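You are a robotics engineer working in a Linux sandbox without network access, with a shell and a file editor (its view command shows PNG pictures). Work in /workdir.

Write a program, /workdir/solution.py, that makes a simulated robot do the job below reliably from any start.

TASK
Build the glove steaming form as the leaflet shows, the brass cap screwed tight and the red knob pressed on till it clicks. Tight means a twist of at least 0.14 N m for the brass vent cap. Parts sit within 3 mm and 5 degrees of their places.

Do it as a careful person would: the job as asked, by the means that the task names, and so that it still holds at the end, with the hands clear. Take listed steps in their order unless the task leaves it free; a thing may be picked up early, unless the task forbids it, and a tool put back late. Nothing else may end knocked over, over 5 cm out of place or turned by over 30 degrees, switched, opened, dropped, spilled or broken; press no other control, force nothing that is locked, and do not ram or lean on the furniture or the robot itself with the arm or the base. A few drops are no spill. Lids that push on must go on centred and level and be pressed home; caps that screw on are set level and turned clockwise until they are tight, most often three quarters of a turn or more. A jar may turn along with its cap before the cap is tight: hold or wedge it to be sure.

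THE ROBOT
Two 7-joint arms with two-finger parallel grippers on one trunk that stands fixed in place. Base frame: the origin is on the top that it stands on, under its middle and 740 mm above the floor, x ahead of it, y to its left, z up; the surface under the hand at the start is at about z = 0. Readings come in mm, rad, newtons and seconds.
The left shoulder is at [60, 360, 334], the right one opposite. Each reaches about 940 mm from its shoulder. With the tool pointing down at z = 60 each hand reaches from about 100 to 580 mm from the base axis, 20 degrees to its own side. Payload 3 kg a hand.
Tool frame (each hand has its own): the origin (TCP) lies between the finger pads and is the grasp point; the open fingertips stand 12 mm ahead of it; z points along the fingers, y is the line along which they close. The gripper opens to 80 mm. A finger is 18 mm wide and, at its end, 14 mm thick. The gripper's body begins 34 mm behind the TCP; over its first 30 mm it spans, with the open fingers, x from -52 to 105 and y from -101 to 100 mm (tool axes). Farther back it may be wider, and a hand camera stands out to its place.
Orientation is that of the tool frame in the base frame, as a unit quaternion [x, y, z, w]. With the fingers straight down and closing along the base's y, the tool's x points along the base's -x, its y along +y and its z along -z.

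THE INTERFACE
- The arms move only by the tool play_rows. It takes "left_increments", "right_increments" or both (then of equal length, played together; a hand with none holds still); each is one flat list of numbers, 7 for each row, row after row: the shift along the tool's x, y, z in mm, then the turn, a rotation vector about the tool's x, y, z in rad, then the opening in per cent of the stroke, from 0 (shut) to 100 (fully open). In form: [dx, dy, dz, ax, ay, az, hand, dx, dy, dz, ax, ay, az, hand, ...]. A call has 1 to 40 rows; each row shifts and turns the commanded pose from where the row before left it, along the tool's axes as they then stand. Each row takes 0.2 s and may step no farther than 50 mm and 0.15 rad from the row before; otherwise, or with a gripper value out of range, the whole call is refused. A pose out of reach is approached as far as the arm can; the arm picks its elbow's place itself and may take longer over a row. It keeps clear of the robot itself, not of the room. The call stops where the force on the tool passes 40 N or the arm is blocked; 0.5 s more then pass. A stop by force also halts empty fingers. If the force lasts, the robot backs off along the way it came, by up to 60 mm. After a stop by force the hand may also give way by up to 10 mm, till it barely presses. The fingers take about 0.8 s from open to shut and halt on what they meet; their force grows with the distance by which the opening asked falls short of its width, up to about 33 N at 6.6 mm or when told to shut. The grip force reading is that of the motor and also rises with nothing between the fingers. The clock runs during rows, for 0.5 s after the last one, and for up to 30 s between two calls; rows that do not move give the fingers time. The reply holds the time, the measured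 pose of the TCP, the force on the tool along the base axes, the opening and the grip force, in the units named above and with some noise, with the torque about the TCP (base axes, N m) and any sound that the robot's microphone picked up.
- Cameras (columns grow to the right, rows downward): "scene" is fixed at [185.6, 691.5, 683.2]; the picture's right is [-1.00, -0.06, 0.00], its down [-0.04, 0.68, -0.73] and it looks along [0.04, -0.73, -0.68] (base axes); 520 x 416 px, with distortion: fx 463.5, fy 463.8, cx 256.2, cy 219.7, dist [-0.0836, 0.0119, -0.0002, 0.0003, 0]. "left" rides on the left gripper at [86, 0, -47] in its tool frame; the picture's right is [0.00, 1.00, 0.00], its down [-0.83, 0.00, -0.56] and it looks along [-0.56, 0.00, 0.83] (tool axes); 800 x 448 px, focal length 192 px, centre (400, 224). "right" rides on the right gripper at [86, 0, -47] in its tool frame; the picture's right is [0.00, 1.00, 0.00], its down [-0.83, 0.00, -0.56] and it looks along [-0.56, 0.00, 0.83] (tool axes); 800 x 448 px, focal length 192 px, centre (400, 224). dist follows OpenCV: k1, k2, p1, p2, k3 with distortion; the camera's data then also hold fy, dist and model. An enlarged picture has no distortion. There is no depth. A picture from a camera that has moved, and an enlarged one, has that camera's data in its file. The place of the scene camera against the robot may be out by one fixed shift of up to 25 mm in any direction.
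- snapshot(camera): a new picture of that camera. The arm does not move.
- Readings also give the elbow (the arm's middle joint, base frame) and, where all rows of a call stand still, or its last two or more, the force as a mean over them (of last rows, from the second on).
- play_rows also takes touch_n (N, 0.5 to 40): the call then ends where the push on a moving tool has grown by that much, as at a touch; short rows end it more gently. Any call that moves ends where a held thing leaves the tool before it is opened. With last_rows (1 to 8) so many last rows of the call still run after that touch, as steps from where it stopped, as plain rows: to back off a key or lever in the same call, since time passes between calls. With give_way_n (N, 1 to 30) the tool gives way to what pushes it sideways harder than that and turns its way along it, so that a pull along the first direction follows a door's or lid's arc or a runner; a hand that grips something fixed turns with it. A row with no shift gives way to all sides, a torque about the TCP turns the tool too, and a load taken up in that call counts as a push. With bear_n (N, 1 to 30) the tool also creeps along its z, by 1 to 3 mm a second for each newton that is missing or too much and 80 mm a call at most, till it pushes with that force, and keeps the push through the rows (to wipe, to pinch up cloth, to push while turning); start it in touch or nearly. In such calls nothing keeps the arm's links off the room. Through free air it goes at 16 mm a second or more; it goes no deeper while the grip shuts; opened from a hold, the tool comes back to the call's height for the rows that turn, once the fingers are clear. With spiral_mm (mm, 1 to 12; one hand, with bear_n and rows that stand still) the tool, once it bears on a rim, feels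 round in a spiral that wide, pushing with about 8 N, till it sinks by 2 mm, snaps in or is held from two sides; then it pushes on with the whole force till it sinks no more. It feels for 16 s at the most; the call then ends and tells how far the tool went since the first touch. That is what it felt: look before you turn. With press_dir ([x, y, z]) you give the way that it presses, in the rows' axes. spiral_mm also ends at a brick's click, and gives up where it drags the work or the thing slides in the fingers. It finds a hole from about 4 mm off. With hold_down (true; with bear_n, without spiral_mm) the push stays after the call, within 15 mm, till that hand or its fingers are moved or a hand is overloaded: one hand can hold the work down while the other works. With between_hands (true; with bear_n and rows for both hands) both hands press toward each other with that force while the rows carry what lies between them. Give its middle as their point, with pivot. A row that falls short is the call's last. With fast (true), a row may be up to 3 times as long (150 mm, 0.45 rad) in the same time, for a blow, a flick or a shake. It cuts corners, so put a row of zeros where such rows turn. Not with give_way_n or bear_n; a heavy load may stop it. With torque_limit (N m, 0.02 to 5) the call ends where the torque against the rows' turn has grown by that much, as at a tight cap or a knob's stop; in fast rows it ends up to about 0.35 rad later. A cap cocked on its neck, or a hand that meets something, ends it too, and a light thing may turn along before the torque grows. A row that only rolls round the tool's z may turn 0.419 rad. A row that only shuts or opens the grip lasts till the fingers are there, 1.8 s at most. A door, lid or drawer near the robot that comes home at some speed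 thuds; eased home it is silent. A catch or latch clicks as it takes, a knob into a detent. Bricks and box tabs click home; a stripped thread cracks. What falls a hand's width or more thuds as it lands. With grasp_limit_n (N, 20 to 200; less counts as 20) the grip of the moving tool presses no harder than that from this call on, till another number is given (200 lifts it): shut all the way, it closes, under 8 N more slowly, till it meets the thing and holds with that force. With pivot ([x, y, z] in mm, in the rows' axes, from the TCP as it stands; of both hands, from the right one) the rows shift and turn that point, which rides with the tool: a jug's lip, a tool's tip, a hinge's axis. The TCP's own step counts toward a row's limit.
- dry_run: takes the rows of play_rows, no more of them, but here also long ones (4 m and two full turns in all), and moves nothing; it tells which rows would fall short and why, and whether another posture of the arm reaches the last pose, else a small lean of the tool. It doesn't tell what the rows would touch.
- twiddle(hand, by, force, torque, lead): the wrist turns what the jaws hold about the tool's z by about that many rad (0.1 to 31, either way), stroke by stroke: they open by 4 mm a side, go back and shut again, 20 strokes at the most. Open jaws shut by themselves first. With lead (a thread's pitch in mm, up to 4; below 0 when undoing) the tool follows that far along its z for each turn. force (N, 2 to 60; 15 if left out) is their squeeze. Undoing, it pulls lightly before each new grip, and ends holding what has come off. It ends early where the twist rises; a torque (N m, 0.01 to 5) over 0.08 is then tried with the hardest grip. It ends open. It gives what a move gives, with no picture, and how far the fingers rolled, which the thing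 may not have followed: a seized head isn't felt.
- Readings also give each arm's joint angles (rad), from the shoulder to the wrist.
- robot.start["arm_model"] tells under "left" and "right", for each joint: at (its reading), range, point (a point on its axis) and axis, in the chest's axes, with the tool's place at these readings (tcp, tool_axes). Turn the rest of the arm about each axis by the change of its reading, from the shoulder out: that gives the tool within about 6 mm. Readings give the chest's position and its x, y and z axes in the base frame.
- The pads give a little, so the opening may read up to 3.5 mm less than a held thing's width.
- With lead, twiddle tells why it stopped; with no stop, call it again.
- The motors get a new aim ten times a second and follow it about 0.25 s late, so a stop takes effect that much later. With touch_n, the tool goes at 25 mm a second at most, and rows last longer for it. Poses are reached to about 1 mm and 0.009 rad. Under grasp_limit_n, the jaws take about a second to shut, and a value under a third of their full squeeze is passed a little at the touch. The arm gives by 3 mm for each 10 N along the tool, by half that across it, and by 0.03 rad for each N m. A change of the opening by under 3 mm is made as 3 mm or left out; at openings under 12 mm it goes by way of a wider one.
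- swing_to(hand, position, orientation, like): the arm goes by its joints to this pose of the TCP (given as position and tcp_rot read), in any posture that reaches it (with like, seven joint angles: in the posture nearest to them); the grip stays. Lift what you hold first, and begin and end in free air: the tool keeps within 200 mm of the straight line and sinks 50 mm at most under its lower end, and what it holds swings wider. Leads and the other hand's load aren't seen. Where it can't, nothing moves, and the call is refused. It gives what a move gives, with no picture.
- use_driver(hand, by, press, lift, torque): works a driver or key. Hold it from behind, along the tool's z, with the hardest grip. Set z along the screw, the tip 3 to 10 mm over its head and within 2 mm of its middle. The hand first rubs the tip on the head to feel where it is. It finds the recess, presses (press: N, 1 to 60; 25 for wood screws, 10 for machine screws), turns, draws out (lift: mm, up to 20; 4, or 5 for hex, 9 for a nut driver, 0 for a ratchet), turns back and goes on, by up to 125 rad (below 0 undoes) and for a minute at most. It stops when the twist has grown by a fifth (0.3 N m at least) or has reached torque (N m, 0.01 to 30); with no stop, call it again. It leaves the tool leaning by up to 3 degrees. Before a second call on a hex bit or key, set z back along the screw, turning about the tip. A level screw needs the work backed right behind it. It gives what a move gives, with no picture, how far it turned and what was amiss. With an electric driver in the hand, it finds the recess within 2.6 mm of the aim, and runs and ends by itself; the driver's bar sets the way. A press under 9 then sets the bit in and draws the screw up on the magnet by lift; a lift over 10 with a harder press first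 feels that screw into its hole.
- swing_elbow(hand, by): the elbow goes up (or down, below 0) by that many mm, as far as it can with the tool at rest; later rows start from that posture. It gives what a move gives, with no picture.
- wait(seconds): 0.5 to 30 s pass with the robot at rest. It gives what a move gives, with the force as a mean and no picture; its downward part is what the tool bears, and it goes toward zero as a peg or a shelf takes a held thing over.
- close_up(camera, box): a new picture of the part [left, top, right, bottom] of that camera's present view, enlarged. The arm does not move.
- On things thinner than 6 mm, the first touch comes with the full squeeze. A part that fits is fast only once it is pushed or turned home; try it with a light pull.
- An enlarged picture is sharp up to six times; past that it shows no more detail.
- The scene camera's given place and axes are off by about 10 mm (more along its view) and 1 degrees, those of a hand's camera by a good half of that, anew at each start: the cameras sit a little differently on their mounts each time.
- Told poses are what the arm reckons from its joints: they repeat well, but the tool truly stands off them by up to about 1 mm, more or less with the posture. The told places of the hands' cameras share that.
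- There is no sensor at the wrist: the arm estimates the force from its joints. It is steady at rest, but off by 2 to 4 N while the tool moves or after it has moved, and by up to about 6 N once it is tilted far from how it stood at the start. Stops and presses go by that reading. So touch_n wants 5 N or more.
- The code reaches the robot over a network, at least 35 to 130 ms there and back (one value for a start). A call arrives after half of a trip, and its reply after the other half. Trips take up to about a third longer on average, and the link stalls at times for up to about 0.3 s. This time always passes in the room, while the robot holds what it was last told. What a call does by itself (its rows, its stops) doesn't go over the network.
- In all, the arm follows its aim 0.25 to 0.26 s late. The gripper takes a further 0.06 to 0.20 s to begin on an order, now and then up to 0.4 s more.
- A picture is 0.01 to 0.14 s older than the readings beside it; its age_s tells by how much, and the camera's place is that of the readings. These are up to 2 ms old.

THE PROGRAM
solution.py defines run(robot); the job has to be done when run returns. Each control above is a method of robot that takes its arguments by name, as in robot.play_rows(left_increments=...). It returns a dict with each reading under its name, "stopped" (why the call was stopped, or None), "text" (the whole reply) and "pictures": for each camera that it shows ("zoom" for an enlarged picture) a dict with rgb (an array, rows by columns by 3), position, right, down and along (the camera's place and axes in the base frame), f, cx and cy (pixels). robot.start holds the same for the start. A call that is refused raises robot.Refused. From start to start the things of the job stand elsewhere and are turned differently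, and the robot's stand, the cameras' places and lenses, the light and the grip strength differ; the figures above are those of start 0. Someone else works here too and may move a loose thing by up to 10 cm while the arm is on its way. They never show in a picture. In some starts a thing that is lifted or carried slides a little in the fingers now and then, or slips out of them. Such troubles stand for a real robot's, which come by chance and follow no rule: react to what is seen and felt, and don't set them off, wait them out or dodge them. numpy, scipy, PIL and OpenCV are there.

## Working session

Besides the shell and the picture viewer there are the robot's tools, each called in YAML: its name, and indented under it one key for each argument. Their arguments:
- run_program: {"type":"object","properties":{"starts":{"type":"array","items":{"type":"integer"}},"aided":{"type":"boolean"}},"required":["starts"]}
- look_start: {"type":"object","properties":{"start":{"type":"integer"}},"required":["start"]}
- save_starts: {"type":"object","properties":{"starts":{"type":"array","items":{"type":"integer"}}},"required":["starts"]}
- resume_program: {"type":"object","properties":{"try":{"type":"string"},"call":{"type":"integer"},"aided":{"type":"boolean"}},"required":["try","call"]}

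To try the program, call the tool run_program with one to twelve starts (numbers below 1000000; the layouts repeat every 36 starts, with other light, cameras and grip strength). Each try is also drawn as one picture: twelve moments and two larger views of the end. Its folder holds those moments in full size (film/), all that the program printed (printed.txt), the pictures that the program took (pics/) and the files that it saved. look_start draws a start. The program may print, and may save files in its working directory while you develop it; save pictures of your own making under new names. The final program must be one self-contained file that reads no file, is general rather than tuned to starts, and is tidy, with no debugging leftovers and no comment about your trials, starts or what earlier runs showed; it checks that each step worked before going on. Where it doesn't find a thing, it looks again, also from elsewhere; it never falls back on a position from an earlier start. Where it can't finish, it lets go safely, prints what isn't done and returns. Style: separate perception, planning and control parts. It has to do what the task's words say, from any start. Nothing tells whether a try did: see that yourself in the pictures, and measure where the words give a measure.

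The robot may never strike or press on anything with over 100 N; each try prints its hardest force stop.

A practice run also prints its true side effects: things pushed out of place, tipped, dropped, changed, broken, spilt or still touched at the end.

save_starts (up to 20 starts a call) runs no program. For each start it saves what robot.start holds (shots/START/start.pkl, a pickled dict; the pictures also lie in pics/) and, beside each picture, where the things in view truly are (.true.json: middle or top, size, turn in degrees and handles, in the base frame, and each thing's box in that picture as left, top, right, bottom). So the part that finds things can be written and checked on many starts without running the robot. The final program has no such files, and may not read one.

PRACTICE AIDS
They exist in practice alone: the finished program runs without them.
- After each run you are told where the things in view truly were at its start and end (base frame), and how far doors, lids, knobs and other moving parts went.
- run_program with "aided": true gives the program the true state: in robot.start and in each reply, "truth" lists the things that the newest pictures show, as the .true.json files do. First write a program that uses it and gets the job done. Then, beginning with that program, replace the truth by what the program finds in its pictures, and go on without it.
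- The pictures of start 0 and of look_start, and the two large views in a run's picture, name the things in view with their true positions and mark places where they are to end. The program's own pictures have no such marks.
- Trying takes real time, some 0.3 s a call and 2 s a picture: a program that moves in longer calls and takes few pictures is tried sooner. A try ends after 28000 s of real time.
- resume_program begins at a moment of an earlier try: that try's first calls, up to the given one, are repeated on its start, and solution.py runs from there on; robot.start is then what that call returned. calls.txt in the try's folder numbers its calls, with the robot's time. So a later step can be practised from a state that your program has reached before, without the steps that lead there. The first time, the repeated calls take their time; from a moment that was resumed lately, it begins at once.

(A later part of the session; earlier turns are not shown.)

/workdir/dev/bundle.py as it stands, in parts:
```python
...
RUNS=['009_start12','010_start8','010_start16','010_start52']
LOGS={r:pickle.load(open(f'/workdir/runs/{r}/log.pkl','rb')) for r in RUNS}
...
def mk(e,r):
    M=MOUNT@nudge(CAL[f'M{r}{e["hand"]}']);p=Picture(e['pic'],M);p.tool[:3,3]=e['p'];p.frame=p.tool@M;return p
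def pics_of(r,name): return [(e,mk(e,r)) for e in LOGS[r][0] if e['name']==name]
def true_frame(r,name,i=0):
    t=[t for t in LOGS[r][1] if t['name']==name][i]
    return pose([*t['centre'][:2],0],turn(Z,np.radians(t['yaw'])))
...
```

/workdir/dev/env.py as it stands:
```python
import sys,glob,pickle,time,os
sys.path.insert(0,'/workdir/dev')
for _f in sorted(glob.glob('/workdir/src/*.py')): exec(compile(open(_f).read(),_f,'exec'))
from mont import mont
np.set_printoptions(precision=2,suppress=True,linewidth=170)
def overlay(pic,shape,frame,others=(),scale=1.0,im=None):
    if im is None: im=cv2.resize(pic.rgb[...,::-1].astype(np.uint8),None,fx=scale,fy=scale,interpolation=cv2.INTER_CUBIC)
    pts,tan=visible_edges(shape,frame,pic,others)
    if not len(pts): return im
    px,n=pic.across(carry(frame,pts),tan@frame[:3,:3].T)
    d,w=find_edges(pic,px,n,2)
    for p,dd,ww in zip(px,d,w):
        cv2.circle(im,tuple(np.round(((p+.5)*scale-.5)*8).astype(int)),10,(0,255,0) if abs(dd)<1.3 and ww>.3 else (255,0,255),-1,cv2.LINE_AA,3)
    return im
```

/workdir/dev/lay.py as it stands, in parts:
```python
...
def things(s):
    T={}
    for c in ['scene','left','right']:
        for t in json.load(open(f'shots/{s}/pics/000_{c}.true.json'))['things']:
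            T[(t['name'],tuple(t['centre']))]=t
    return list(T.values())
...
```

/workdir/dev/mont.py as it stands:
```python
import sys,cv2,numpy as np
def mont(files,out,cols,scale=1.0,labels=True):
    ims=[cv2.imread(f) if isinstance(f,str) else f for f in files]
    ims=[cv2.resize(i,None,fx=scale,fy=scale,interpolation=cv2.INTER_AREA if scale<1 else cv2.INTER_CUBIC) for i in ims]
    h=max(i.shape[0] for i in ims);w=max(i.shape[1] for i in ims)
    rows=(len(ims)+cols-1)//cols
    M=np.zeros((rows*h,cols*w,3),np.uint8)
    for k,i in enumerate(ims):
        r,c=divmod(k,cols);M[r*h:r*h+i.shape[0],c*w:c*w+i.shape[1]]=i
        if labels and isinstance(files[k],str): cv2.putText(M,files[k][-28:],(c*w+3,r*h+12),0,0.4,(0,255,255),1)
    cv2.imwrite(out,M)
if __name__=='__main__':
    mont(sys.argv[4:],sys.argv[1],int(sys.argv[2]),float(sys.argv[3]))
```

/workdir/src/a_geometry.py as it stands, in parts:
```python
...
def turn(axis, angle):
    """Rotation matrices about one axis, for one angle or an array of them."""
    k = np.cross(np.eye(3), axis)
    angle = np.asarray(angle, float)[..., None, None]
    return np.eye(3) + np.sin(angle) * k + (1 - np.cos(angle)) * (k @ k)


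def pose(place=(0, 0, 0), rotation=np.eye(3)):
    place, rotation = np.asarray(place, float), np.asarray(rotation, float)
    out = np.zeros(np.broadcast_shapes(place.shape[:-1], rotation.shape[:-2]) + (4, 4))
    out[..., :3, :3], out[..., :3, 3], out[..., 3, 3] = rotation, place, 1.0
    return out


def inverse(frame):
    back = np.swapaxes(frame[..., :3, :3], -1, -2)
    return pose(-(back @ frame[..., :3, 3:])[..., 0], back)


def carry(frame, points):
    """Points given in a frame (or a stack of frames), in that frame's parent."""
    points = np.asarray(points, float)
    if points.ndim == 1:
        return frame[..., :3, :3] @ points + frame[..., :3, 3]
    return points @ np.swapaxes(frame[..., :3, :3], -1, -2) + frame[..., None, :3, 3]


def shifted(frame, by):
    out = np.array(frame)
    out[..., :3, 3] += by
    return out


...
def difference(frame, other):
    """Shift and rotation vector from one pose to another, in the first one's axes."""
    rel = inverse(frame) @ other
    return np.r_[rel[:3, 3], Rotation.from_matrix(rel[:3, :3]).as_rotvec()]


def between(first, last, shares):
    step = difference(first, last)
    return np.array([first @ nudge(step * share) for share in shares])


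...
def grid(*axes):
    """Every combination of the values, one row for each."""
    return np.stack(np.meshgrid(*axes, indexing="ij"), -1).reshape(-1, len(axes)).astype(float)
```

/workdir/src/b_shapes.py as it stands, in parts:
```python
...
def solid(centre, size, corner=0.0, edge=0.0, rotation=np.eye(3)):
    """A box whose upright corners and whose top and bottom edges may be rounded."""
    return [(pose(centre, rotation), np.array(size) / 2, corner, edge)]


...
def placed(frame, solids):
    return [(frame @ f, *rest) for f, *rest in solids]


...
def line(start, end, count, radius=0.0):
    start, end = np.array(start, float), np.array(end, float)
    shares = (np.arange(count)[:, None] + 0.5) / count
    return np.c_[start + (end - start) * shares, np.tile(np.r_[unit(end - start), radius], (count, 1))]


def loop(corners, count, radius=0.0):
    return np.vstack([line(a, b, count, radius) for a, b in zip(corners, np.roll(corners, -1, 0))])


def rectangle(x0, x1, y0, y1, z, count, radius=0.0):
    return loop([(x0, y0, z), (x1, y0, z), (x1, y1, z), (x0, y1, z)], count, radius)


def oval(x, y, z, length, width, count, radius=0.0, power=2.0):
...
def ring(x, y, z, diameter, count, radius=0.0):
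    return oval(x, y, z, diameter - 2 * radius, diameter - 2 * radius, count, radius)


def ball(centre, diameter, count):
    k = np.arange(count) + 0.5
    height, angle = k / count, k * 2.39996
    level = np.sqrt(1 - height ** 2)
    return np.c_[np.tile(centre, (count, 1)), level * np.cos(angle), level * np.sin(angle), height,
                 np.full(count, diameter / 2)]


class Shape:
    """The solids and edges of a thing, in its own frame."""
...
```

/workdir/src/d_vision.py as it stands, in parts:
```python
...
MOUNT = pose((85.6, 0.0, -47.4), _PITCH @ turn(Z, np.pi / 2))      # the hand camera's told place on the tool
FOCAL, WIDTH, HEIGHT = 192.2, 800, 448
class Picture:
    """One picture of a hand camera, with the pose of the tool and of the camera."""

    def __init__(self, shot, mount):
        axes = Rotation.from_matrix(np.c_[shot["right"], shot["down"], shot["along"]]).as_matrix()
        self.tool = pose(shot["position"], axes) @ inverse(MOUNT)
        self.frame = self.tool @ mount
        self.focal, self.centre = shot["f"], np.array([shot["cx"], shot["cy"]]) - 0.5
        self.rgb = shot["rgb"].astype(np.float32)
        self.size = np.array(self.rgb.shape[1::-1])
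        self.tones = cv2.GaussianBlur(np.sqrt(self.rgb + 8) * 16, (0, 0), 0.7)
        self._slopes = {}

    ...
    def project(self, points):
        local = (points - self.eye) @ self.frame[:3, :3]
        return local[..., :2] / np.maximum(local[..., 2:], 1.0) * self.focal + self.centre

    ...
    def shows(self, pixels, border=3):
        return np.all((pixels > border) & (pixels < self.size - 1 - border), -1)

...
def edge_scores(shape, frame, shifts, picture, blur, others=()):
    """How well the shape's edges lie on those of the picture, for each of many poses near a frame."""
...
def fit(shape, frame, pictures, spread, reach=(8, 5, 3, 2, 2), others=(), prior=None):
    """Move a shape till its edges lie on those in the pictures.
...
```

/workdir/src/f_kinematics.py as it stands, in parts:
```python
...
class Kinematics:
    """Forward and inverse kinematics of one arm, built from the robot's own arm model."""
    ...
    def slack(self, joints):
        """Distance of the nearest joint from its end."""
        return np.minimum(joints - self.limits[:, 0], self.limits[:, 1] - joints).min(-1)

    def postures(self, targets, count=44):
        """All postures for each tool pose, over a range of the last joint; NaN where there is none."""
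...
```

View /workdir/dev/m.png

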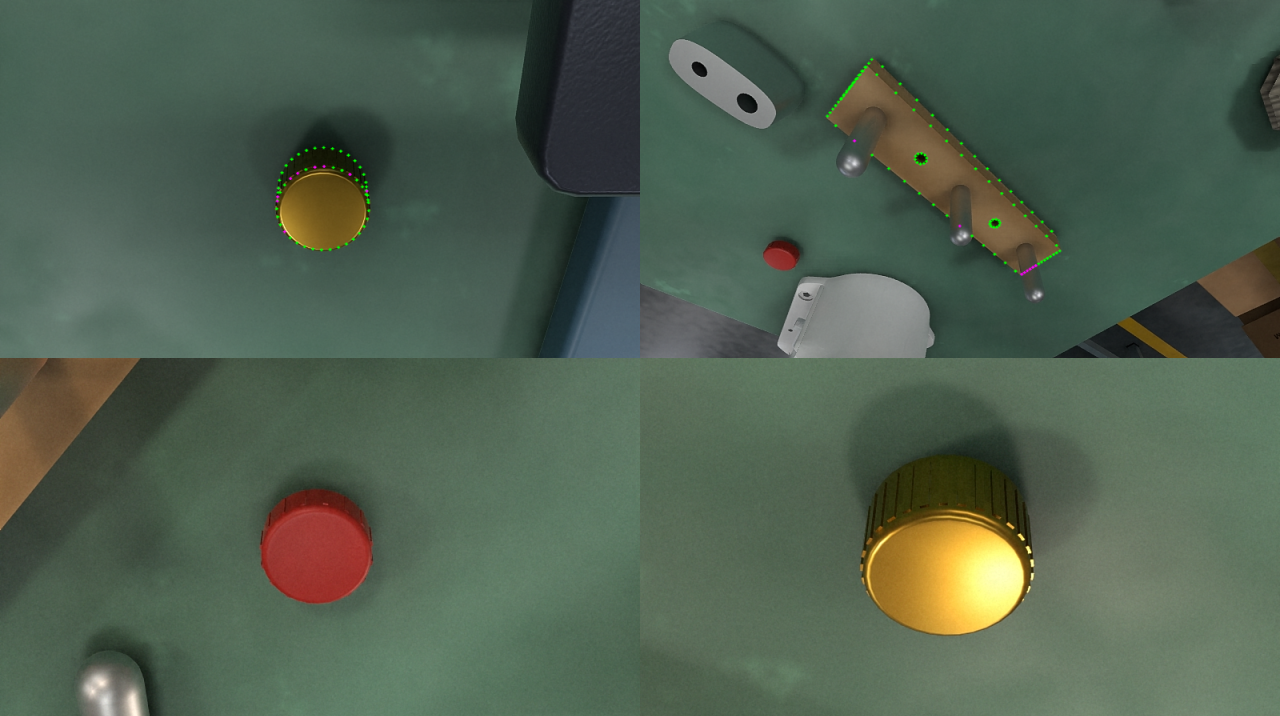

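```bash
cd /workdir
cat > src/c_parts.py <<'E'


# =============================================================================
# The parts, as the leaflet shows them. Each frame lies in the middle of the
# part's underside; the base has its label toward -y and the thick post toward -x.
# =============================================================================

PLATE_TOP, POST_TOP, PEG = 24.0, 97.0, 16.0
POSTS = ((-14.0, 12.0), (15.0, 8.0))        # x and diameter
POST_ROW = 50.0
STEM, STUD = (-68.0, -40.0), (68.0, -40.0)
STEM_TOP, STUD_TOP = 42.0, 39.0
CUFF_HEIGHT, PALM_HEIGHT, STEP_HEIGHT, RACK_HEIGHT = 45.0, 82.0, 40.0, 22.0
SOCKETS, THUMB_SOCKET = (-30.0, -10.0, 10.0, 30.0), -54.0
RACK_HOLES = (-90.0, -45.0, 0.0, 45.0, 90.0)


def hexagon(x, y, z, width, count):
    angles = np.pi / 2 + np.arange(6) * np.pi / 3
    return loop(np.c_[x + width / 3 ** 0.5 * np.cos(angles), y + width / 3 ** 0.5 * np.sin(angles), np.full(6, z)], count)


def base_shape():
    solids = solid((0, 0, 12), (190, 150, 24), 4, 4)
    edges = [rectangle(-91, 91, -71, 71, 20, 14, 4), rectangle(-91, 91, -71, 71, 4, 6, 4),
             rectangle(-35.2, 35.2, -63.1, -53.1, 24.1, 6), line((-35, -41.1, 24.1), (35, -41.1, 24.1), 6)]
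    for x, size in POSTS:
        solids += rod(x, POST_ROW, PLATE_TOP, POST_TOP, size - 0.3, 2.5)
        edges += [line((x, POST_ROW, 27), (x, POST_ROW, 93), 12, size / 2 - 0.15),
                  ring(x, POST_ROW, POST_TOP - 0.3, size - 3, 10), ring(x, POST_ROW, PLATE_TOP, size - 0.3, 8)]
    for (x, y), nut, shoulder, size, end, top in ((STEM, 14, 31.6, 5.8, 5, STEM_TOP), (STUD, 19.3, 29.6, 9.8, 7.7, STUD_TOP)):
        solids += rod(x, y, PLATE_TOP, shoulder, nut) + rod(x, y, PLATE_TOP, top - 0.3, size, 1.5)
        edges += [hexagon(x, y, shoulder, nut, 3), hexagon(x, y, PLATE_TOP, nut, 2), ring(x, y, top - 0.3, end, 8),
                  line((x, y, shoulder + 1), (x, y, top - 2), 3, size / 2)]
    return Shape(solids, edges)


def cuff_shape():
    solids = solid((0, 0, 22.5), (62, 30, 45), 13) + solid((0, 0, 10), (65, 35, 20), 16)
    edges = [oval(0, 0, CUFF_HEIGHT, 62.1, 30.1, 48, power=3), oval(0, 0, 0, 68, 38, 20, power=3)]
    return Shape(solids, edges + [ring(x, 0, CUFF_HEIGHT, size + 0.4, 16) for x, size in POSTS])


def palm_shape():
    solids = (solid((0, 0, 58), (80.4, 24, 48), 1.2, 1.2) + solid((0, 0, 20), (62, 24, 40), 1.2, 1.2)
              + solid((-48, 0, 35), (35.6, 24, 10), 1.2, 1.2) + solid((-35, 0, 25), (30, 24, 14), 1.2, 1.2))
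    edges = [rectangle(-39, 39, -10.8, 10.8, PALM_HEIGHT - 1.2, 10, 1.2), ring(THUMB_SOCKET, 0, STEP_HEIGHT, 8.5, 12),
             rectangle(-64.6, -39, -10.8, 10.8, STEP_HEIGHT - 1.2, 5, 1.2)]
    edges += [ring(x, 0, PALM_HEIGHT, 8.5, 12) for x in SOCKETS]
    for y in (-10.8, 10.8):
        edges += [line((x, y, 44), (x, y, 78), 4, 1.2) for x in (-39, 39)]
        edges += [line((39, y, 34), (29.5, y, 0), 4, 1.2), line((-64.6, y, 30.4), (-30.7, y, 1.2), 4, 1.2)]
    return Shape(solids, edges)


def digit_shape(size, length):
    solids = rod(0, 0, PEG, length - size / 2, size) + rod(0, 0, length - size, length, size, size / 2) + rod(0, 0, 0, PEG, 8, 1.5)
    return Shape(solids, [line((0, 0, PEG + 1), (0, 0, length - size / 2), 12, size / 2), ball((0, 0, length - size / 2), size, 26),
                          ring(0, 0, PEG, size, 14), line((0, 0, 2), (0, 0, PEG), 4, 3.9), ring(0, 0, 0.3, 6, 6)])


def disc_shape(size, low, high, hub):
    return Shape(rod(0, 0, low, high, size, 1.2) + rod(0, 0, 0, high - 2, hub, 1.2),
                 [ring(0, 0, high - 1.2, size, 32, 1.2), ring(0, 0, low + 0.5, size, 24, 0.5),
                  line((0, 0, low + 2), (0, 0, high - 2), 3, size / 2)])


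def rack_shape():
    return Shape(solid((0, 0, 11), (230, 50, RACK_HEIGHT)),
                 [rectangle(-115, 115, -25, 25, z, 14) for z in (0, RACK_HEIGHT)]
                 + [ring(x, 0, RACK_HEIGHT, 9.2, 10) for x in RACK_HOLES[1::2]])


def jaw_edges(opening):
    """The clear edges of the gripper's own two fingers, in the tool's frame."""
    edges = np.vstack([
        line((7.47, 1, 10.77), (7.47, 13.5, 10.77), 14), line((8.83, 9.44, -5), (8.83, 9.44, 6), 10),
        line((8.72, 14.38, -5), (8.72, 14.38, 6), 10), line((-8.77, 0.5, -5.51), (-8.77, 7.5, -5.51), 10),
        line((-8, 8.02, -5.96), (8, 8.02, -5.96), 12), line((-8.3, -0.03, -5.5), (-3.8, -0.03, -5.5), 5),
        line((9.01, 16.39, -7.25), (10.19, 23.79, -20.08), 14), line((-9.06, 8.77, -7.32), (-10.05, 15.54, -19.1), 12)])
    edges[:, 1] += opening / 2
    return Shape([], [edges, edges * (1, -1, 1, 1, -1, 1, 1)])


def jaw_solids(opening):
    """What of the gripper can hide things from its camera."""
    solids = solid((0, 0, -70), (42, 204, 72))
    for side in (-1, 1):
        for y, z, size in ((7.2, 3, (17.5, 14.4, 18)), (14, -10, (19, 12, 9)), (19, -18, (21, 13, 9)), (19, -28, (21, 15, 12))):
            solids += solid((0, side * (opening / 2 + y), z), size)
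    return solids


SHAPES = {
    "base": base_shape(), "rack": rack_shape(), "cuff": cuff_shape(), "palm": palm_shape(),
    "cap": disc_shape(28, 0, 16, 20), "knob": disc_shape(32, 6, 18, 14), "thumb": digit_shape(22, 70),
    "short finger": digit_shape(17, 63), "medium finger": digit_shape(17, 80), "long finger": digit_shape(17, 94),
}
E
python3 - <<'E'
exec(open('/workdir/dev/env.py').read())
from lay import things
for s in range(36):
    T={t['name']:t for t in things(s)}
    print(s,' '.join(f"{n.split()[-1] if n!='short finger' else 'short'}({T[n]['centre'][0]:.0f},{T[n]['centre'][1]:.0f},{T[n]['yaw']:.0f})" for n in ['glove form base','cuff block','palm plate','brass vent cap','valve knob','thick thumb','short finger','finger rack'] if n in T))
E
```

```text
0 base(295,-100,-90) block(191,151,-142) plate(140,-7,-130) cap(150,-432,-171) knob(229,-409,34) thumb(444,-173,97) short(443,-549,-54) rack(354,-364,-94)
1 base(203,101,179) block(242,379,70) plate(186,259,153) knob(427,58,149) thumb(322,-58,-55) short(329,58,28) rack(415,-243,-93)
2 base(347,234,85) block(341,-9,-116) plate(135,65,7) cap(502,-70,139) knob(262,-256,103) thumb(258,-157,45) short(411,-91,45) rack(358,-250,-89)
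3 base(300,56,171) block(78,102,-179) plate(342,311,100) cap(155,-91,137) thumb(139,5,-61) short(275,-74,-93) rack(352,-233,-83)
4 base(307,149,-79) block(205,309,-31) plate(117,119,88) cap(195,-351,-117) knob(480,32,106) thumb(322,-52,-153) short(287,-114,78) rack(441,-123,-91)
5 base(331,200,-46) block(269,369,-29) plate(163,105,-81) cap(232,16,-101) knob(181,-271,-81) thumb(405,-156,169) short(415,-250,79)
6 base(251,-26,155) block(90,137,-156) plate(402,127,-15) cap(337,-443,106) knob(413,-362,168) thumb(455,-34,122) short(186,-164,-149) rack(291,-269,-102)
7 base(233,78,-92) block(59,197,149) plate(256,276,69) cap(259,-111,156) knob(347,-317,-127) thumb(217,-325,-42) short(388,162,40) rack(420,-89,-78)
8 base(164,114,85) block(251,-150,86) plate(385,69,-138) cap(123,-61,-176) knob(94,-234,-77) thumb(498,-198,-73) short(361,-98,31) rack(276,-323,-96)
9 base(272,113,65) block(58,-164,-36) plate(331,-105,113) cap(303,-256,-21) knob(232,-620,-143) thumb(276,-342,53) short(269,-401,-162) rack(369,-476,-87)
10 base(260,0,160) block(215,175,76) plate(109,190,-67) cap(459,-24,-27) knob(215,-195,53) thumb(130,-192,43) short(454,-239,-44) rack(309,-272,-86)
11 base(275,-23,0) block(254,225,-176) plate(370,256,96) cap(223,-188,36) knob(191,-271,30) thumb(441,-181,18) short(151,-163,156) rack(380,-232,-82)
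12 base(218,88,128) block(420,-44,-160) plate(417,274,112) cap(270,-210,28) knob(339,-343,-95) thumb(405,-422,135) short(214,-114,-12) rack(428,-233,-97)
13 base(353,-10,97) block(217,95,180) plate(314,224,127) cap(152,-277,-175) knob(357,-247,121) thumb(155,-215,-62) short(191,-64,-126) rack(280,-303,-83)
14 base(348,-56,-170) block(201,211,59) plate(361,264,84) cap(77,-180,-172) knob(418,-367,152) thumb(207,-383,-30) short(535,-200,50) rack(321,-316,-93)
15 base(261,-157,16) block(161,10,-89) plate(346,110,-99) cap(176,-365,137) knob(152,-582,28) thumb(453,-262,-87) short(248,-615,-39)
16 base(306,33,87) block(103,223,-159) plate(278,214,41) cap(160,-65,-36) knob(220,-359,-104) thumb(510,-43,24) short(78,-239,79) rack(322,-278,-93)
17 base(127,-181,160) block(142,-13,98) plate(317,31,179) cap(444,-280,-5) knob(391,-87,-37) thumb(339,-451,28) rack(339,-250,-85)
18 base(231,-55,-52) block(391,128,-136) plate(300,192,117) cap(419,-424,98) knob(398,-132,-108) thumb(274,-225,-176) short(470,-177,170) rack(350,-320,-90)
19 base(255,61,-1) block(223,334,170) plate(314,214,39) cap(260,-261,-165) knob(472,29,-142) thumb(528,-66,-148) short(175,-141,89) rack(377,-159,-87)
20 base(255,39,118) block(211,276,-148) plate(367,275,75) cap(216,-191,-158) knob(290,-213,-86) thumb(330,-434,-131) short(225,-123,94) rack(397,-233,-65)
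21 base(332,111,-88) block(192,326,12) plate(351,318,123) cap(466,-41,123) knob(155,123,-157) thumb(192,-34,-64) short(293,-357,87)
22 base(351,303,103) block(53,212,-49) plate(153,195,78) cap(163,18,-172) knob(314,-57,-110) thumb(469,-57,121) short(438,-266,-58) rack(229,-246,-101)
23 base(409,-42,-178) block(301,233,127) plate(378,171,80) cap(229,22,25) knob(169,-263,-110) thumb(420,-369,120) short(419,-167,17) rack(350,-270,-90)
24 base(330,-19,-45) block(150,59,-79) plate(375,255,-90) knob(81,-156,-79) thumb(147,-32,68) short(150,-122,174) rack(371,-291,-62)
25 base(390,59,-177) block(172,232,-100) plate(317,264,-31) cap(390,-335,4) knob(270,178,104) thumb(191,-206,82) short(246,37,-137) rack(291,-157,-88)
26 base(187,9,91) block(370,180,-97) plate(208,202,-50) cap(374,31,-111) knob(411,-42,-23) thumb(178,-274,-121) short(96,-127,129) rack(330,-198,-104)
27 base(337,168,51) block(328,360,-55) plate(414,372,96) cap(140,142,-5) knob(399,-314,-143) thumb(112,-121,164) short(351,-350,-81) rack(287,-112,-102)
28 base(175,-16,13) block(180,181,88) plate(442,23,-152) cap(341,-81,-162) knob(199,-174,17) thumb(264,-240,-12) short(286,-324,60) rack(350,-270,-90)
29 base(224,-44,109) block(376,34,-67) plate(373,128,21) cap(167,-276,-77) knob(266,-281,88) thumb(397,-119,96) short(331,-221,7) rack(391,-358,-88)
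30 base(183,8,17) block(358,44,-125) plate(216,217,-51) cap(248,-161,100) knob(477,-250,70) thumb(160,-267,94) rack(312,-341,-91)
31 base(417,-12,-178) block(342,202,-155) plate(223,178,-112) knob(261,-116,-16) thumb(313,-427,-114) short(196,-182,-50) rack(378,-226,-106)
32 base(364,68,178) block(299,223,105) plate(192,118,9) cap(424,-227,133) knob(210,39,107) thumb(58,-107,71) short(311,-44,49) rack(337,-222,-84)
33 base(244,110,-166) block(182,274,-172) plate(306,377,-23) cap(140,-265,39) knob(171,-166,6) thumb(431,5,26) short(515,21,-141) rack(330,-185,-94)
34 base(294,33,-45) block(125,85,-110) plate(289,347,-54) cap(256,-406,92) knob(100,-24,-132) thumb(271,-167,-82) short(184,-254,-156) rack(401,-263,-108)
35 base(318,49,-4) block(221,240,-146) plate(402,228,-50) cap(208,-259,-121) knob(145,-135,44) thumb(394,-219,41) short(106,103,-177) rack(325,-177,-69)
```

```bash
cd /workdir; python3 - <<'E'
s=open('src/d_vision.py').read()
s=s.replace('''    def __init__(self, shot, mount):
        axes = Rotation.from_matrix(np.c_[shot["right"], shot["down"], shot["along"]]).as_matrix()
        self.tool = pose(shot["position"], axes) @ inverse(MOUNT)
''','''    def __init__(self, shot, place, mount):
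        axes = Rotation.from_matrix(np.c_[shot["right"], shot["down"], shot["along"]]).as_matrix()
        self.tool = pose(place, axes @ MOUNT[:3, :3].T)
''')
s+='''

def find_mount(picture, opening):
    """Where the camera really sits on the tool, from a picture of the gripper's own fingers."""
    jaws = jaw_edges(opening)
    shifts = grid(np.arange(-16, 17), np.arange(-16, 17), np.arange(-20, 21, 2.5)) @ picture.frame[:3, :3].T
    guesses = shifted(np.repeat(picture.tool[None], len(shifts), 0), shifts)
    guess = guesses[edge_scores(jaws, picture.tool, guesses, picture, 2.5).argmax()]
    return fit(jaws, guess, [picture], (9, 9, 9, 0.03, 0.03, 0.03), (6, 4, 3, 2, 2))
'''
open('src/d_vision.py','w').write(s)
s=open('dev/bundle.py').read()
s=s.replace("p=Picture(e['pic'],M);p.tool[:3,3]=e['p'];p.frame=p.tool@M;return p","return Picture(e['pic'],e['p'],M)")
open('dev/bundle.py','w').write(s)
E
cat > dev/xp.py <<'E'
exec(open('/workdir/dev/env.py').read())
def down(y): return turn(Z,np.radians(y))@DOWN
class H:
    def __init__(s,robot,h):
        s.r,s.h,s.mount=robot,h,MOUNT;s.note(robot.start);s.open=min(100,s.width/.8);s.n=0
        if 'arm_model' in robot.start: pickle.dump({k:robot.start[k] for k in('arm_model','chest position','chest axes','truth')},open('/workdir/dev/st.pkl','wb'))
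        s.K=Kinematics(pickle.load(open('/workdir/dev/st.pkl','rb')),h)
    def note(s,o):
        s.o=o
        if s.h+'_position' in o:
            s.T=pose(o[s.h+'_position'],Rotation.from_quat(o[s.h+'_tcp_rot']).as_matrix());s.q=np.array(o[s.h+'_joint angles']);s.width=o[s.h+'_grip_width']
        return o
    def say(s,tag):
        o=s.o;L=[l for l in o['text'].split('\n') if not l.startswith(('left_','right_','chest','time','truth'))]
        print(f"[{tag}] t={o['time']:.1f} p={s.T[:3,3]} F={o[s.h+'_force']} M={o[s.h+'_torque']} w={s.width} g={o[s.h+'_grip_force']} q7={s.q[6]:.2f}",' | '.join(L)[:420])
    def rows(s,rows,**k): return s.note(s.r.play_rows(**{s.h+'_increments':[float(x) for r in rows for x in (*r,s.open)]},**k))
    def go(s,*Ts,step=40,rs=.13,**k):
        R=[];c=s.T
        for T in Ts:
            d=difference(c,T);n=max(1,int(np.ceil(max(np.linalg.norm(d[:3])/step,np.linalg.norm(d[3:])/rs))))
            for f in between(c,T,np.arange(1,n+1)/n): R.append(difference(c,f));c=f
        for i in range(0,len(R),40):
            o=s.rows(R[i:i+40],**k)
            if o['stopped']: break
        s.err=difference(Ts[-1],s.T)*[1,1,1,57.3,57.3,57.3]
        return o
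    def exact(s,T):
        for i in range(3):
            s.go(T);print('   err',s.err)
            if np.abs(s.err).max()<.15: break
    def grip(s,w,**k): s.open=float(np.clip(w/.8,0,100));return s.rows([np.zeros(6)],**k)
    def swing(s,T):
        Q=s.K.postures(T[None],66)[0];Q=Q[s.K.slack(Q)>0.2]
        q=Q[np.argmin(np.abs(Q[:,2])+np.abs(Q[:,4])+.1*np.abs(Q-s.q).sum(1))]
        return s.note(s.r.swing_to(hand=s.h,position=T[:3,3].tolist(),orientation=Rotation.from_matrix(T[:3,:3]).as_quat().tolist(),like=q.tolist()))
    def box(s,u,v,zoom):
        w,h=800/zoom,448/zoom;l=np.clip(u-w/2,0,800-w);t=np.clip(v-h/2,0,448-h)
        o=s.note(s.r.close_up(camera=s.h,box=[float(l),float(t),float(l+w),float(t+h)]))
        return Picture(o['pictures']['zoom'],s.T[:3,3],s.mount)
    def look(s,p,zoom):
        c=carry(inverse(s.T@s.mount),p);return s.box(*(c[:2]/c[2]*FOCAL+(400,224)),zoom)
    def calibrate(s):
        s.mount=MOUNT;p=s.box(400,340,2.2);f=find_mount(p,s.width);s.mount=inverse(f.frame)@p.frame
        print('mount',s.h,difference(MOUNT,s.mount)*[1,1,1,57.3,57.3,57.3],f.share);pickle.dump(s.mount,open(f'/workdir/dev/mount_{s.h}.pkl','wb'))
    def load(s): s.mount=pickle.load(open(f'/workdir/dev/mount_{s.h}.pkl','rb'))
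    def see(s,name,F,zoom,spread=(3,3,.05,1e-5,1e-5,.03),at=(0,0,10),others=(),shape=None):
        p=s.look(carry(F,at),zoom);sh=shape or SHAPES[name];oth=placed(s.T,jaw_solids(s.width))+list(others)
        f=fit(sh,F,[p],spread,others=oth);s.n+=1
        print('  see',name,difference(F,f.frame)*[1,1,1,57.3,57.3,57.3],f'{f.share:.2f} {f.count}')
        cv2.imwrite(f'o{s.h[0]}{s.n:02d}_{name.split()[0]}.png',overlay(p,sh,f.frame,oth));return f.frame
def T0(name,i=0):
    t=[t for t in pickle.load(open('/workdir/dev/st.pkl','rb'))['truth'] if t['name']==name][i]
    return pose([*t['centre'][:2],t['foot_top_z'][0]],turn(Z,np.radians(t['yaw'])))
def up(T,d): return shifted(T,[0,0,d])
E
cat > solution.py <<'E'
exec(open('/workdir/dev/xp.py').read())
def run(robot):
    L,A=H(robot,'left'),H(robot,'right')
    L.go(up(L.T,120));A.go(up(A.T,80));L.calibrate();A.calibrate()
    L.swing(pose([330,640,400],down(40)))
    B=T0('glove form base');C=T0('brass vent cap')
    G=pose(C[:3,3]+[0,0,15],down(0))
    A.swing(up(G,150));A.go(up(G,60));print(A.err);C=A.see('cap',C,5)
    G=pose(C[:3,3]+[0,0,14],down(0));A.exact(up(G,30));A.grip(44);A.exact(G);A.grip(0,grasp_limit_n=30);A.say('grip')
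    rel=inverse(A.T)@C;A.go(up(G,130));rel=inverse(A.T)@A.see('cap',A.T@rel,6,(2,2,2,.03,.03,1e-5))
    P=pose(carry(B,[*STUD,STUD_TOP]),down(60));A.go(up(P,120));A.go(up(P,70));B=A.see('base',B,1.6,(3,3,.5,.001,.001,.03),others=placed(A.T@rel,SHAPES['cap'].solids))
    P=shifted(P,carry(B,[*STUD,STUD_TOP])-(P@rel)[:3,3]);print('P',P[:3,3])
    A.exact(up(P,4));A.say('above');A.go(up(P,-12),step=2,touch_n=6);A.say('touch')
    A.see('cap',A.T@rel,5,(2,2,2,.03,.03,1e-5))
    for i in range(3):
        A.note(robot.twiddle(hand='right',by=12,force=20,torque=0.22,lead=1.5));A.say('twiddle');print(A.o['text'][-500:]) if i==0 else 0
        if 'twist' in A.o['text'] or A.o['stopped']: break
    A.grip(60);A.go(up(A.T,60));A.see('cap',pose(carry(B,[*STUD,30])),6,(.3,.3,3,.001,.001,1e-5));B=A.see('base',B,1.6,(3,3,.5,.001,.001,.03))
    A.go(up(A.T,80))
    C=T0('valve knob');G=pose(C[:3,3]+[0,0,15],down(40))
    A.swing(up(G,150));A.go(up(G,60));C=A.see('knob',C,5)
    G=pose(C[:3,3]+[0,0,15],down(40));A.go(up(G,30));A.grip(48);A.exact(G);A.grip(0,grasp_limit_n=60);A.say('grip')
    rel=inverse(A.T)@C;A.go(up(G,130));rel=inverse(A.T)@A.see('knob',A.T@rel,6,(2,2,2,.03,.03,1e-5))
    P=pose(carry(B,[*STEM,STEM_TOP]),down(120));A.swing(up(P,140));A.go(up(P,70));B=A.see('base',B,1.6,(3,3,.5,.001,.001,.03),others=placed(A.T@rel,SHAPES['knob'].solids))
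    P=shifted(P,carry(B,[*STEM,STEM_TOP])-(P@rel)[:3,3]);print('P',P[:3,3])
    A.exact(up(P,4));A.say('above');A.go(up(P,-14),step=2,touch_n=6);A.say('touch')
    A.rows([np.zeros(6)]*8,bear_n=15);A.say('bear15');A.rows([np.zeros(6)]*8,bear_n=28);A.say('bear28')
    A.see('knob',A.T@rel,5,(2,2,2,.03,.03,1e-5))
    A.grip(60);A.go(up(A.T,60));A.see('knob',pose(carry(B,[*STEM,32])),6,(.3,.3,3,.001,.001,1e-5));A.go(up(A.T,80))
E
```

```text
(no output)
```

run_program:
  starts: [11]
  aided: true

```text
start 11: the program crashed; ended at 6 s after 5 calls; force stops 0; side effects: none; picture: runs/011_start11/film.png
truly, at the start (base frame, mm): glove form base middle [275.0, -23.0, 49.0], turned 0.0 degrees; cuff block middle [254.0, 225.0, 23.0], turned -176.0 degrees; palm plate middle [370.0, 256.0, 41.0], turned 96.0 degrees; medium finger middle [392.0, -321.0, 46.0], turned -82.0 degrees; long finger middle [368.0, -143.0, 53.0], turned -82.0 degrees; medium finger middle [380.0, -232.0, 46.0], turned -82.0 degrees; short finger middle [151.0, -163.0, 31.0], turned 156.0 degrees; thick thumb middle [441.0, -181.0, 11.0], turned 18.0 degrees; valve knob middle [191.0, -271.0, 9.0], turned 30.0 degrees; brass vent cap middle [223.0, -188.0, 8.0], turned 36.0 degrees; banded glove pair middle [582.0, -486.0, 30.0], turned -91.0 degrees; banded glove pair middle [590.0, -329.0, 30.0], turned -86.0 degrees; banded glove pair middle [577.0, -479.0, 10.0], turned -97.0 degrees; banded glove pair middle [591.0, -331.0, 10.0], turned -84.0 degrees; finger rack middle [380.0, -232.0, 11.0], turned -82.0 degrees; leaflet middle [571.0, 297.0, 133.0], turned -86.0 degrees
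truly, at the end (base frame, mm): glove form base middle [275.0, -23.0, 49.0], turned 0.0 degrees; cuff block middle [254.0, 225.0, 23.0], turned -176.0 degrees; palm plate middle [370.0, 256.0, 41.0], turned 96.0 degrees; medium finger middle [392.0, -321.0, 46.0], turned -82.0 degrees; long finger middle [368.0, -143.0, 53.0], turned -82.0 degrees; medium finger middle [380.0, -232.0, 46.0], turned -82.0 degrees; short finger middle [151.0, -163.0, 31.0], turned 156.0 degrees; thick thumb middle [441.0, -181.0, 11.0], turned 18.0 degrees; valve knob middle [191.0, -271.0, 9.0], turned 30.0 degrees; brass vent cap middle [223.0, -188.0, 8.0], turned 36.0 degrees; banded glove pair middle [582.0, -486.0, 30.0], turned -91.0 degrees; banded glove pair middle [590.0, -329.0, 30.0], turned -86.0 degrees; banded glove pair middle [577.0, -479.0, 10.0], turned -97.0 degrees; banded glove pair middle [591.0, -331.0, 10.0], turned -84.0 degrees; finger rack middle [380.0, -232.0, 11.0], turned -82.0 degrees
mount left [ 0.77  1.99 -1.51  0.28 -0.42  0.68] 0.9590643274853801
mount right [ -0.37   2.08 -14.5    0.96  -0.21  -0.41] 0.9770114942528736
Traceback (most recent call last):
  File "solution.py", line 8, in run
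    A.swing(up(G,150));A.go(up(G,60));print(A.err);C=A.see('cap',C,5)
    ~~~~~~~^^^^^^^^^^^
  File "<string>", line 34, in swing
ValueError: attempt to get argmin of an empty sequence
```

```bash
cd /workdir; python3 - <<'E'
exec(open('/workdir/dev/env.py').read())
from lay import things
st=pickle.load(open('shots/0/start.pkl','rb'))
for h in HANDS: print(st['arm_model'][h]['range'])
for s in range(0,36,3):
    T=things(s);print(s,[(t['name'][:4],t['centre'][:2],t['yaw']) for t in T if t['name'] in('leaflet','banded glove pair') and t['centre'][2]!=10])
print({t['name'] for s in range(40) for t in things(s)})
print({(t['name'],tuple(t['size']),t['tilt']) for s in range(40) for t in things(s)})
E
python3 - <<'E'
exec(open('/workdir/dev/bundle.py').read())
ims=[]
for r in RUNS:
    F=true_frame(r,'leaflet')
    for e in LOGS[r][0]:
        p=mk(e,r);c=p.project(carry(F,np.array([[x,y,z] for x in(-210,210) for y,z in((-96,0),(0,265))])))
        if p.shows(c,-60).sum()>=2: print(r,e['name'],c.round().tolist())
E
ls runs/004_start2/pics | head -20; ls start0/pics
```

```text
[[-2.86234, 2.86234], [-1.72788, 1.72788], [-2.86234, 2.86234], [0.10472, 3.03687], [-2.86234, 2.86234], [-0.57596, 3.12414], [-3.64774, 2.07694]]
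[[-2.86234, 2.86234], [-1.72788, 1.72788], [-2.86234, 2.86234], [0.10472, 3.03687], [-2.86234, 2.86234], [-0.57596, 3.12414], [-3.64774, 2.07694]]
0 [('band', [582.0, -585.0], -91.0), ('band', [590.0, -429.0], -86.0), ('leaf', [529.0, 196.0], -102.0)]
3 [('leaf', [543.0, 246.0], -83.0), ('band', [540.0, -279.0], -86.0), ('band', [532.0, -436.0], -91.0)]
6 [('band', [590.0, -379.0], -86.0), ('band', [582.0, -535.0], -91.0), ('leaf', [606.0, 237.0], -91.0)]
9 [('leaf', [591.0, -2.0], -92.0), ('band', [590.0, -529.0], -86.0), ('band', [582.0, -685.0], -91.0)]
12 [('leaf', [579.0, 358.0], -96.0), ('band', [590.0, -329.0], -86.0), ('band', [582.0, -486.0], -91.0)]
15 [('leaf', [577.0, 158.0], -91.0)]
18 [('leaf', [580.0, 252.0], -92.0), ('band', [590.0, -379.0], -86.0), ('band', [582.0, -536.0], -91.0)]
21 [('band', [582.0, -386.0], -91.0), ('band', [590.0, -229.0], -86.0), ('leaf', [569.0, 441.0], -92.0)]
24 [('leaf', [594.0, 228.0], -91.0), ('band', [590.0, -329.0], -86.0), ('band', [582.0, -486.0], -91.0)]
27 [('band', [590.0, -229.0], -86.0), ('leaf', [576.0, 441.0], -88.0), ('band', [582.0, -385.0], -91.0)]
30 [('band', [540.0, -379.0], -86.0), ('leaf', [530.0, 269.0], -88.0), ('band', [532.0, -536.0], -91.0)]
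33 [('leaf', [534.0, 354.0], -71.0), ('band', [590.0, -229.0], -86.0), ('band', [582.0, -386.0], -91.0)]
{'finger rack', 'cuff block', 'medium finger', 'short finger', 'valve knob', 'banded glove pair', 'brass vent cap', 'long finger', 'leaflet', 'glove form base', 'palm plate', 'thick thumb'}
{('glove form base', (190.0, 150.0, 97.0), 0), ('cuff block', (68.0, 38.0, 45.0), 0), ('thick thumb', (22.0, 22.0, 70.0), 90), ('medium finger', (17.0, 17.0, 80.0), 0), ('short finger', (17.0, 17.0, 63.0), 0), ('finger rack', (230.0, 50.0, 22.0), 0), ('long finger', (17.0, 17.0, 94.0), 0), ('valve knob', (32.0, 32.0, 18.0), 0), ('palm plate', (107.0, 24.0, 82.0), 0), ('leaflet', (420.0, 193.0, 265.0), 0), ('brass vent cap', (28.0, 28.0, 16.0), 0), ('banded glove pair', (90.0, 205.0, 20.0), 0)}
009_start12 base [[789.0, 391.0], [869.0, 669.0], [462.0, 375.0], [468.0, 671.0]]
009_start12 base [[100.0, 398.0], [-118.0, 634.0], [47.0, 192.0], [-843.0, 729.0]]
010_start8 base [[498.0, 477.0], [490.0, 769.0], [178.0, 391.0], [14.0, 756.0]]
010_start8 finger rack [[188.0, 461.0], [74.0, 633.0], [153.0, 373.0], [-92.0, 669.0]]
010_start16 base [[665.0, 476.0], [724.0, 775.0], [376.0, 402.0], [317.0, 771.0]]
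010_start16 base [[188.0, 416.0], [33.0, 637.0], [101.0, 224.0], [-499.0, 712.0]]
010_start16 finger rack [[200.0, 476.0], [98.0, 640.0], [157.0, 400.0], [-55.0, 672.0]]
010_start52 base [[659.0, 468.0], [707.0, 760.0], [372.0, 387.0], [305.0, 742.0]]
010_start52 base [[185.0, 399.0], [26.0, 611.0], [99.0, 200.0], [-499.0, 651.0]]
010_start52 finger rack [[199.0, 462.0], [96.0, 619.0], [156.0, 383.0], [-54.0, 641.0]]
000_left.json
000_left.png
000_right.json
000_right.png
000_scene.json
000_scene.png
003_left.json
003_left.png
004_zoom.json
004_zoom.png
005_zoom.json
005_zoom.png
006_zoom.json
006_zoom.png
008_zoom.json
008_zoom.png
009_zoom.json
009_zoom.png
010_zoom.json
010_zoom.png
000_left.json
000_left.png
000_right.json
000_right.png
000_scene.json
000_scene.png
```

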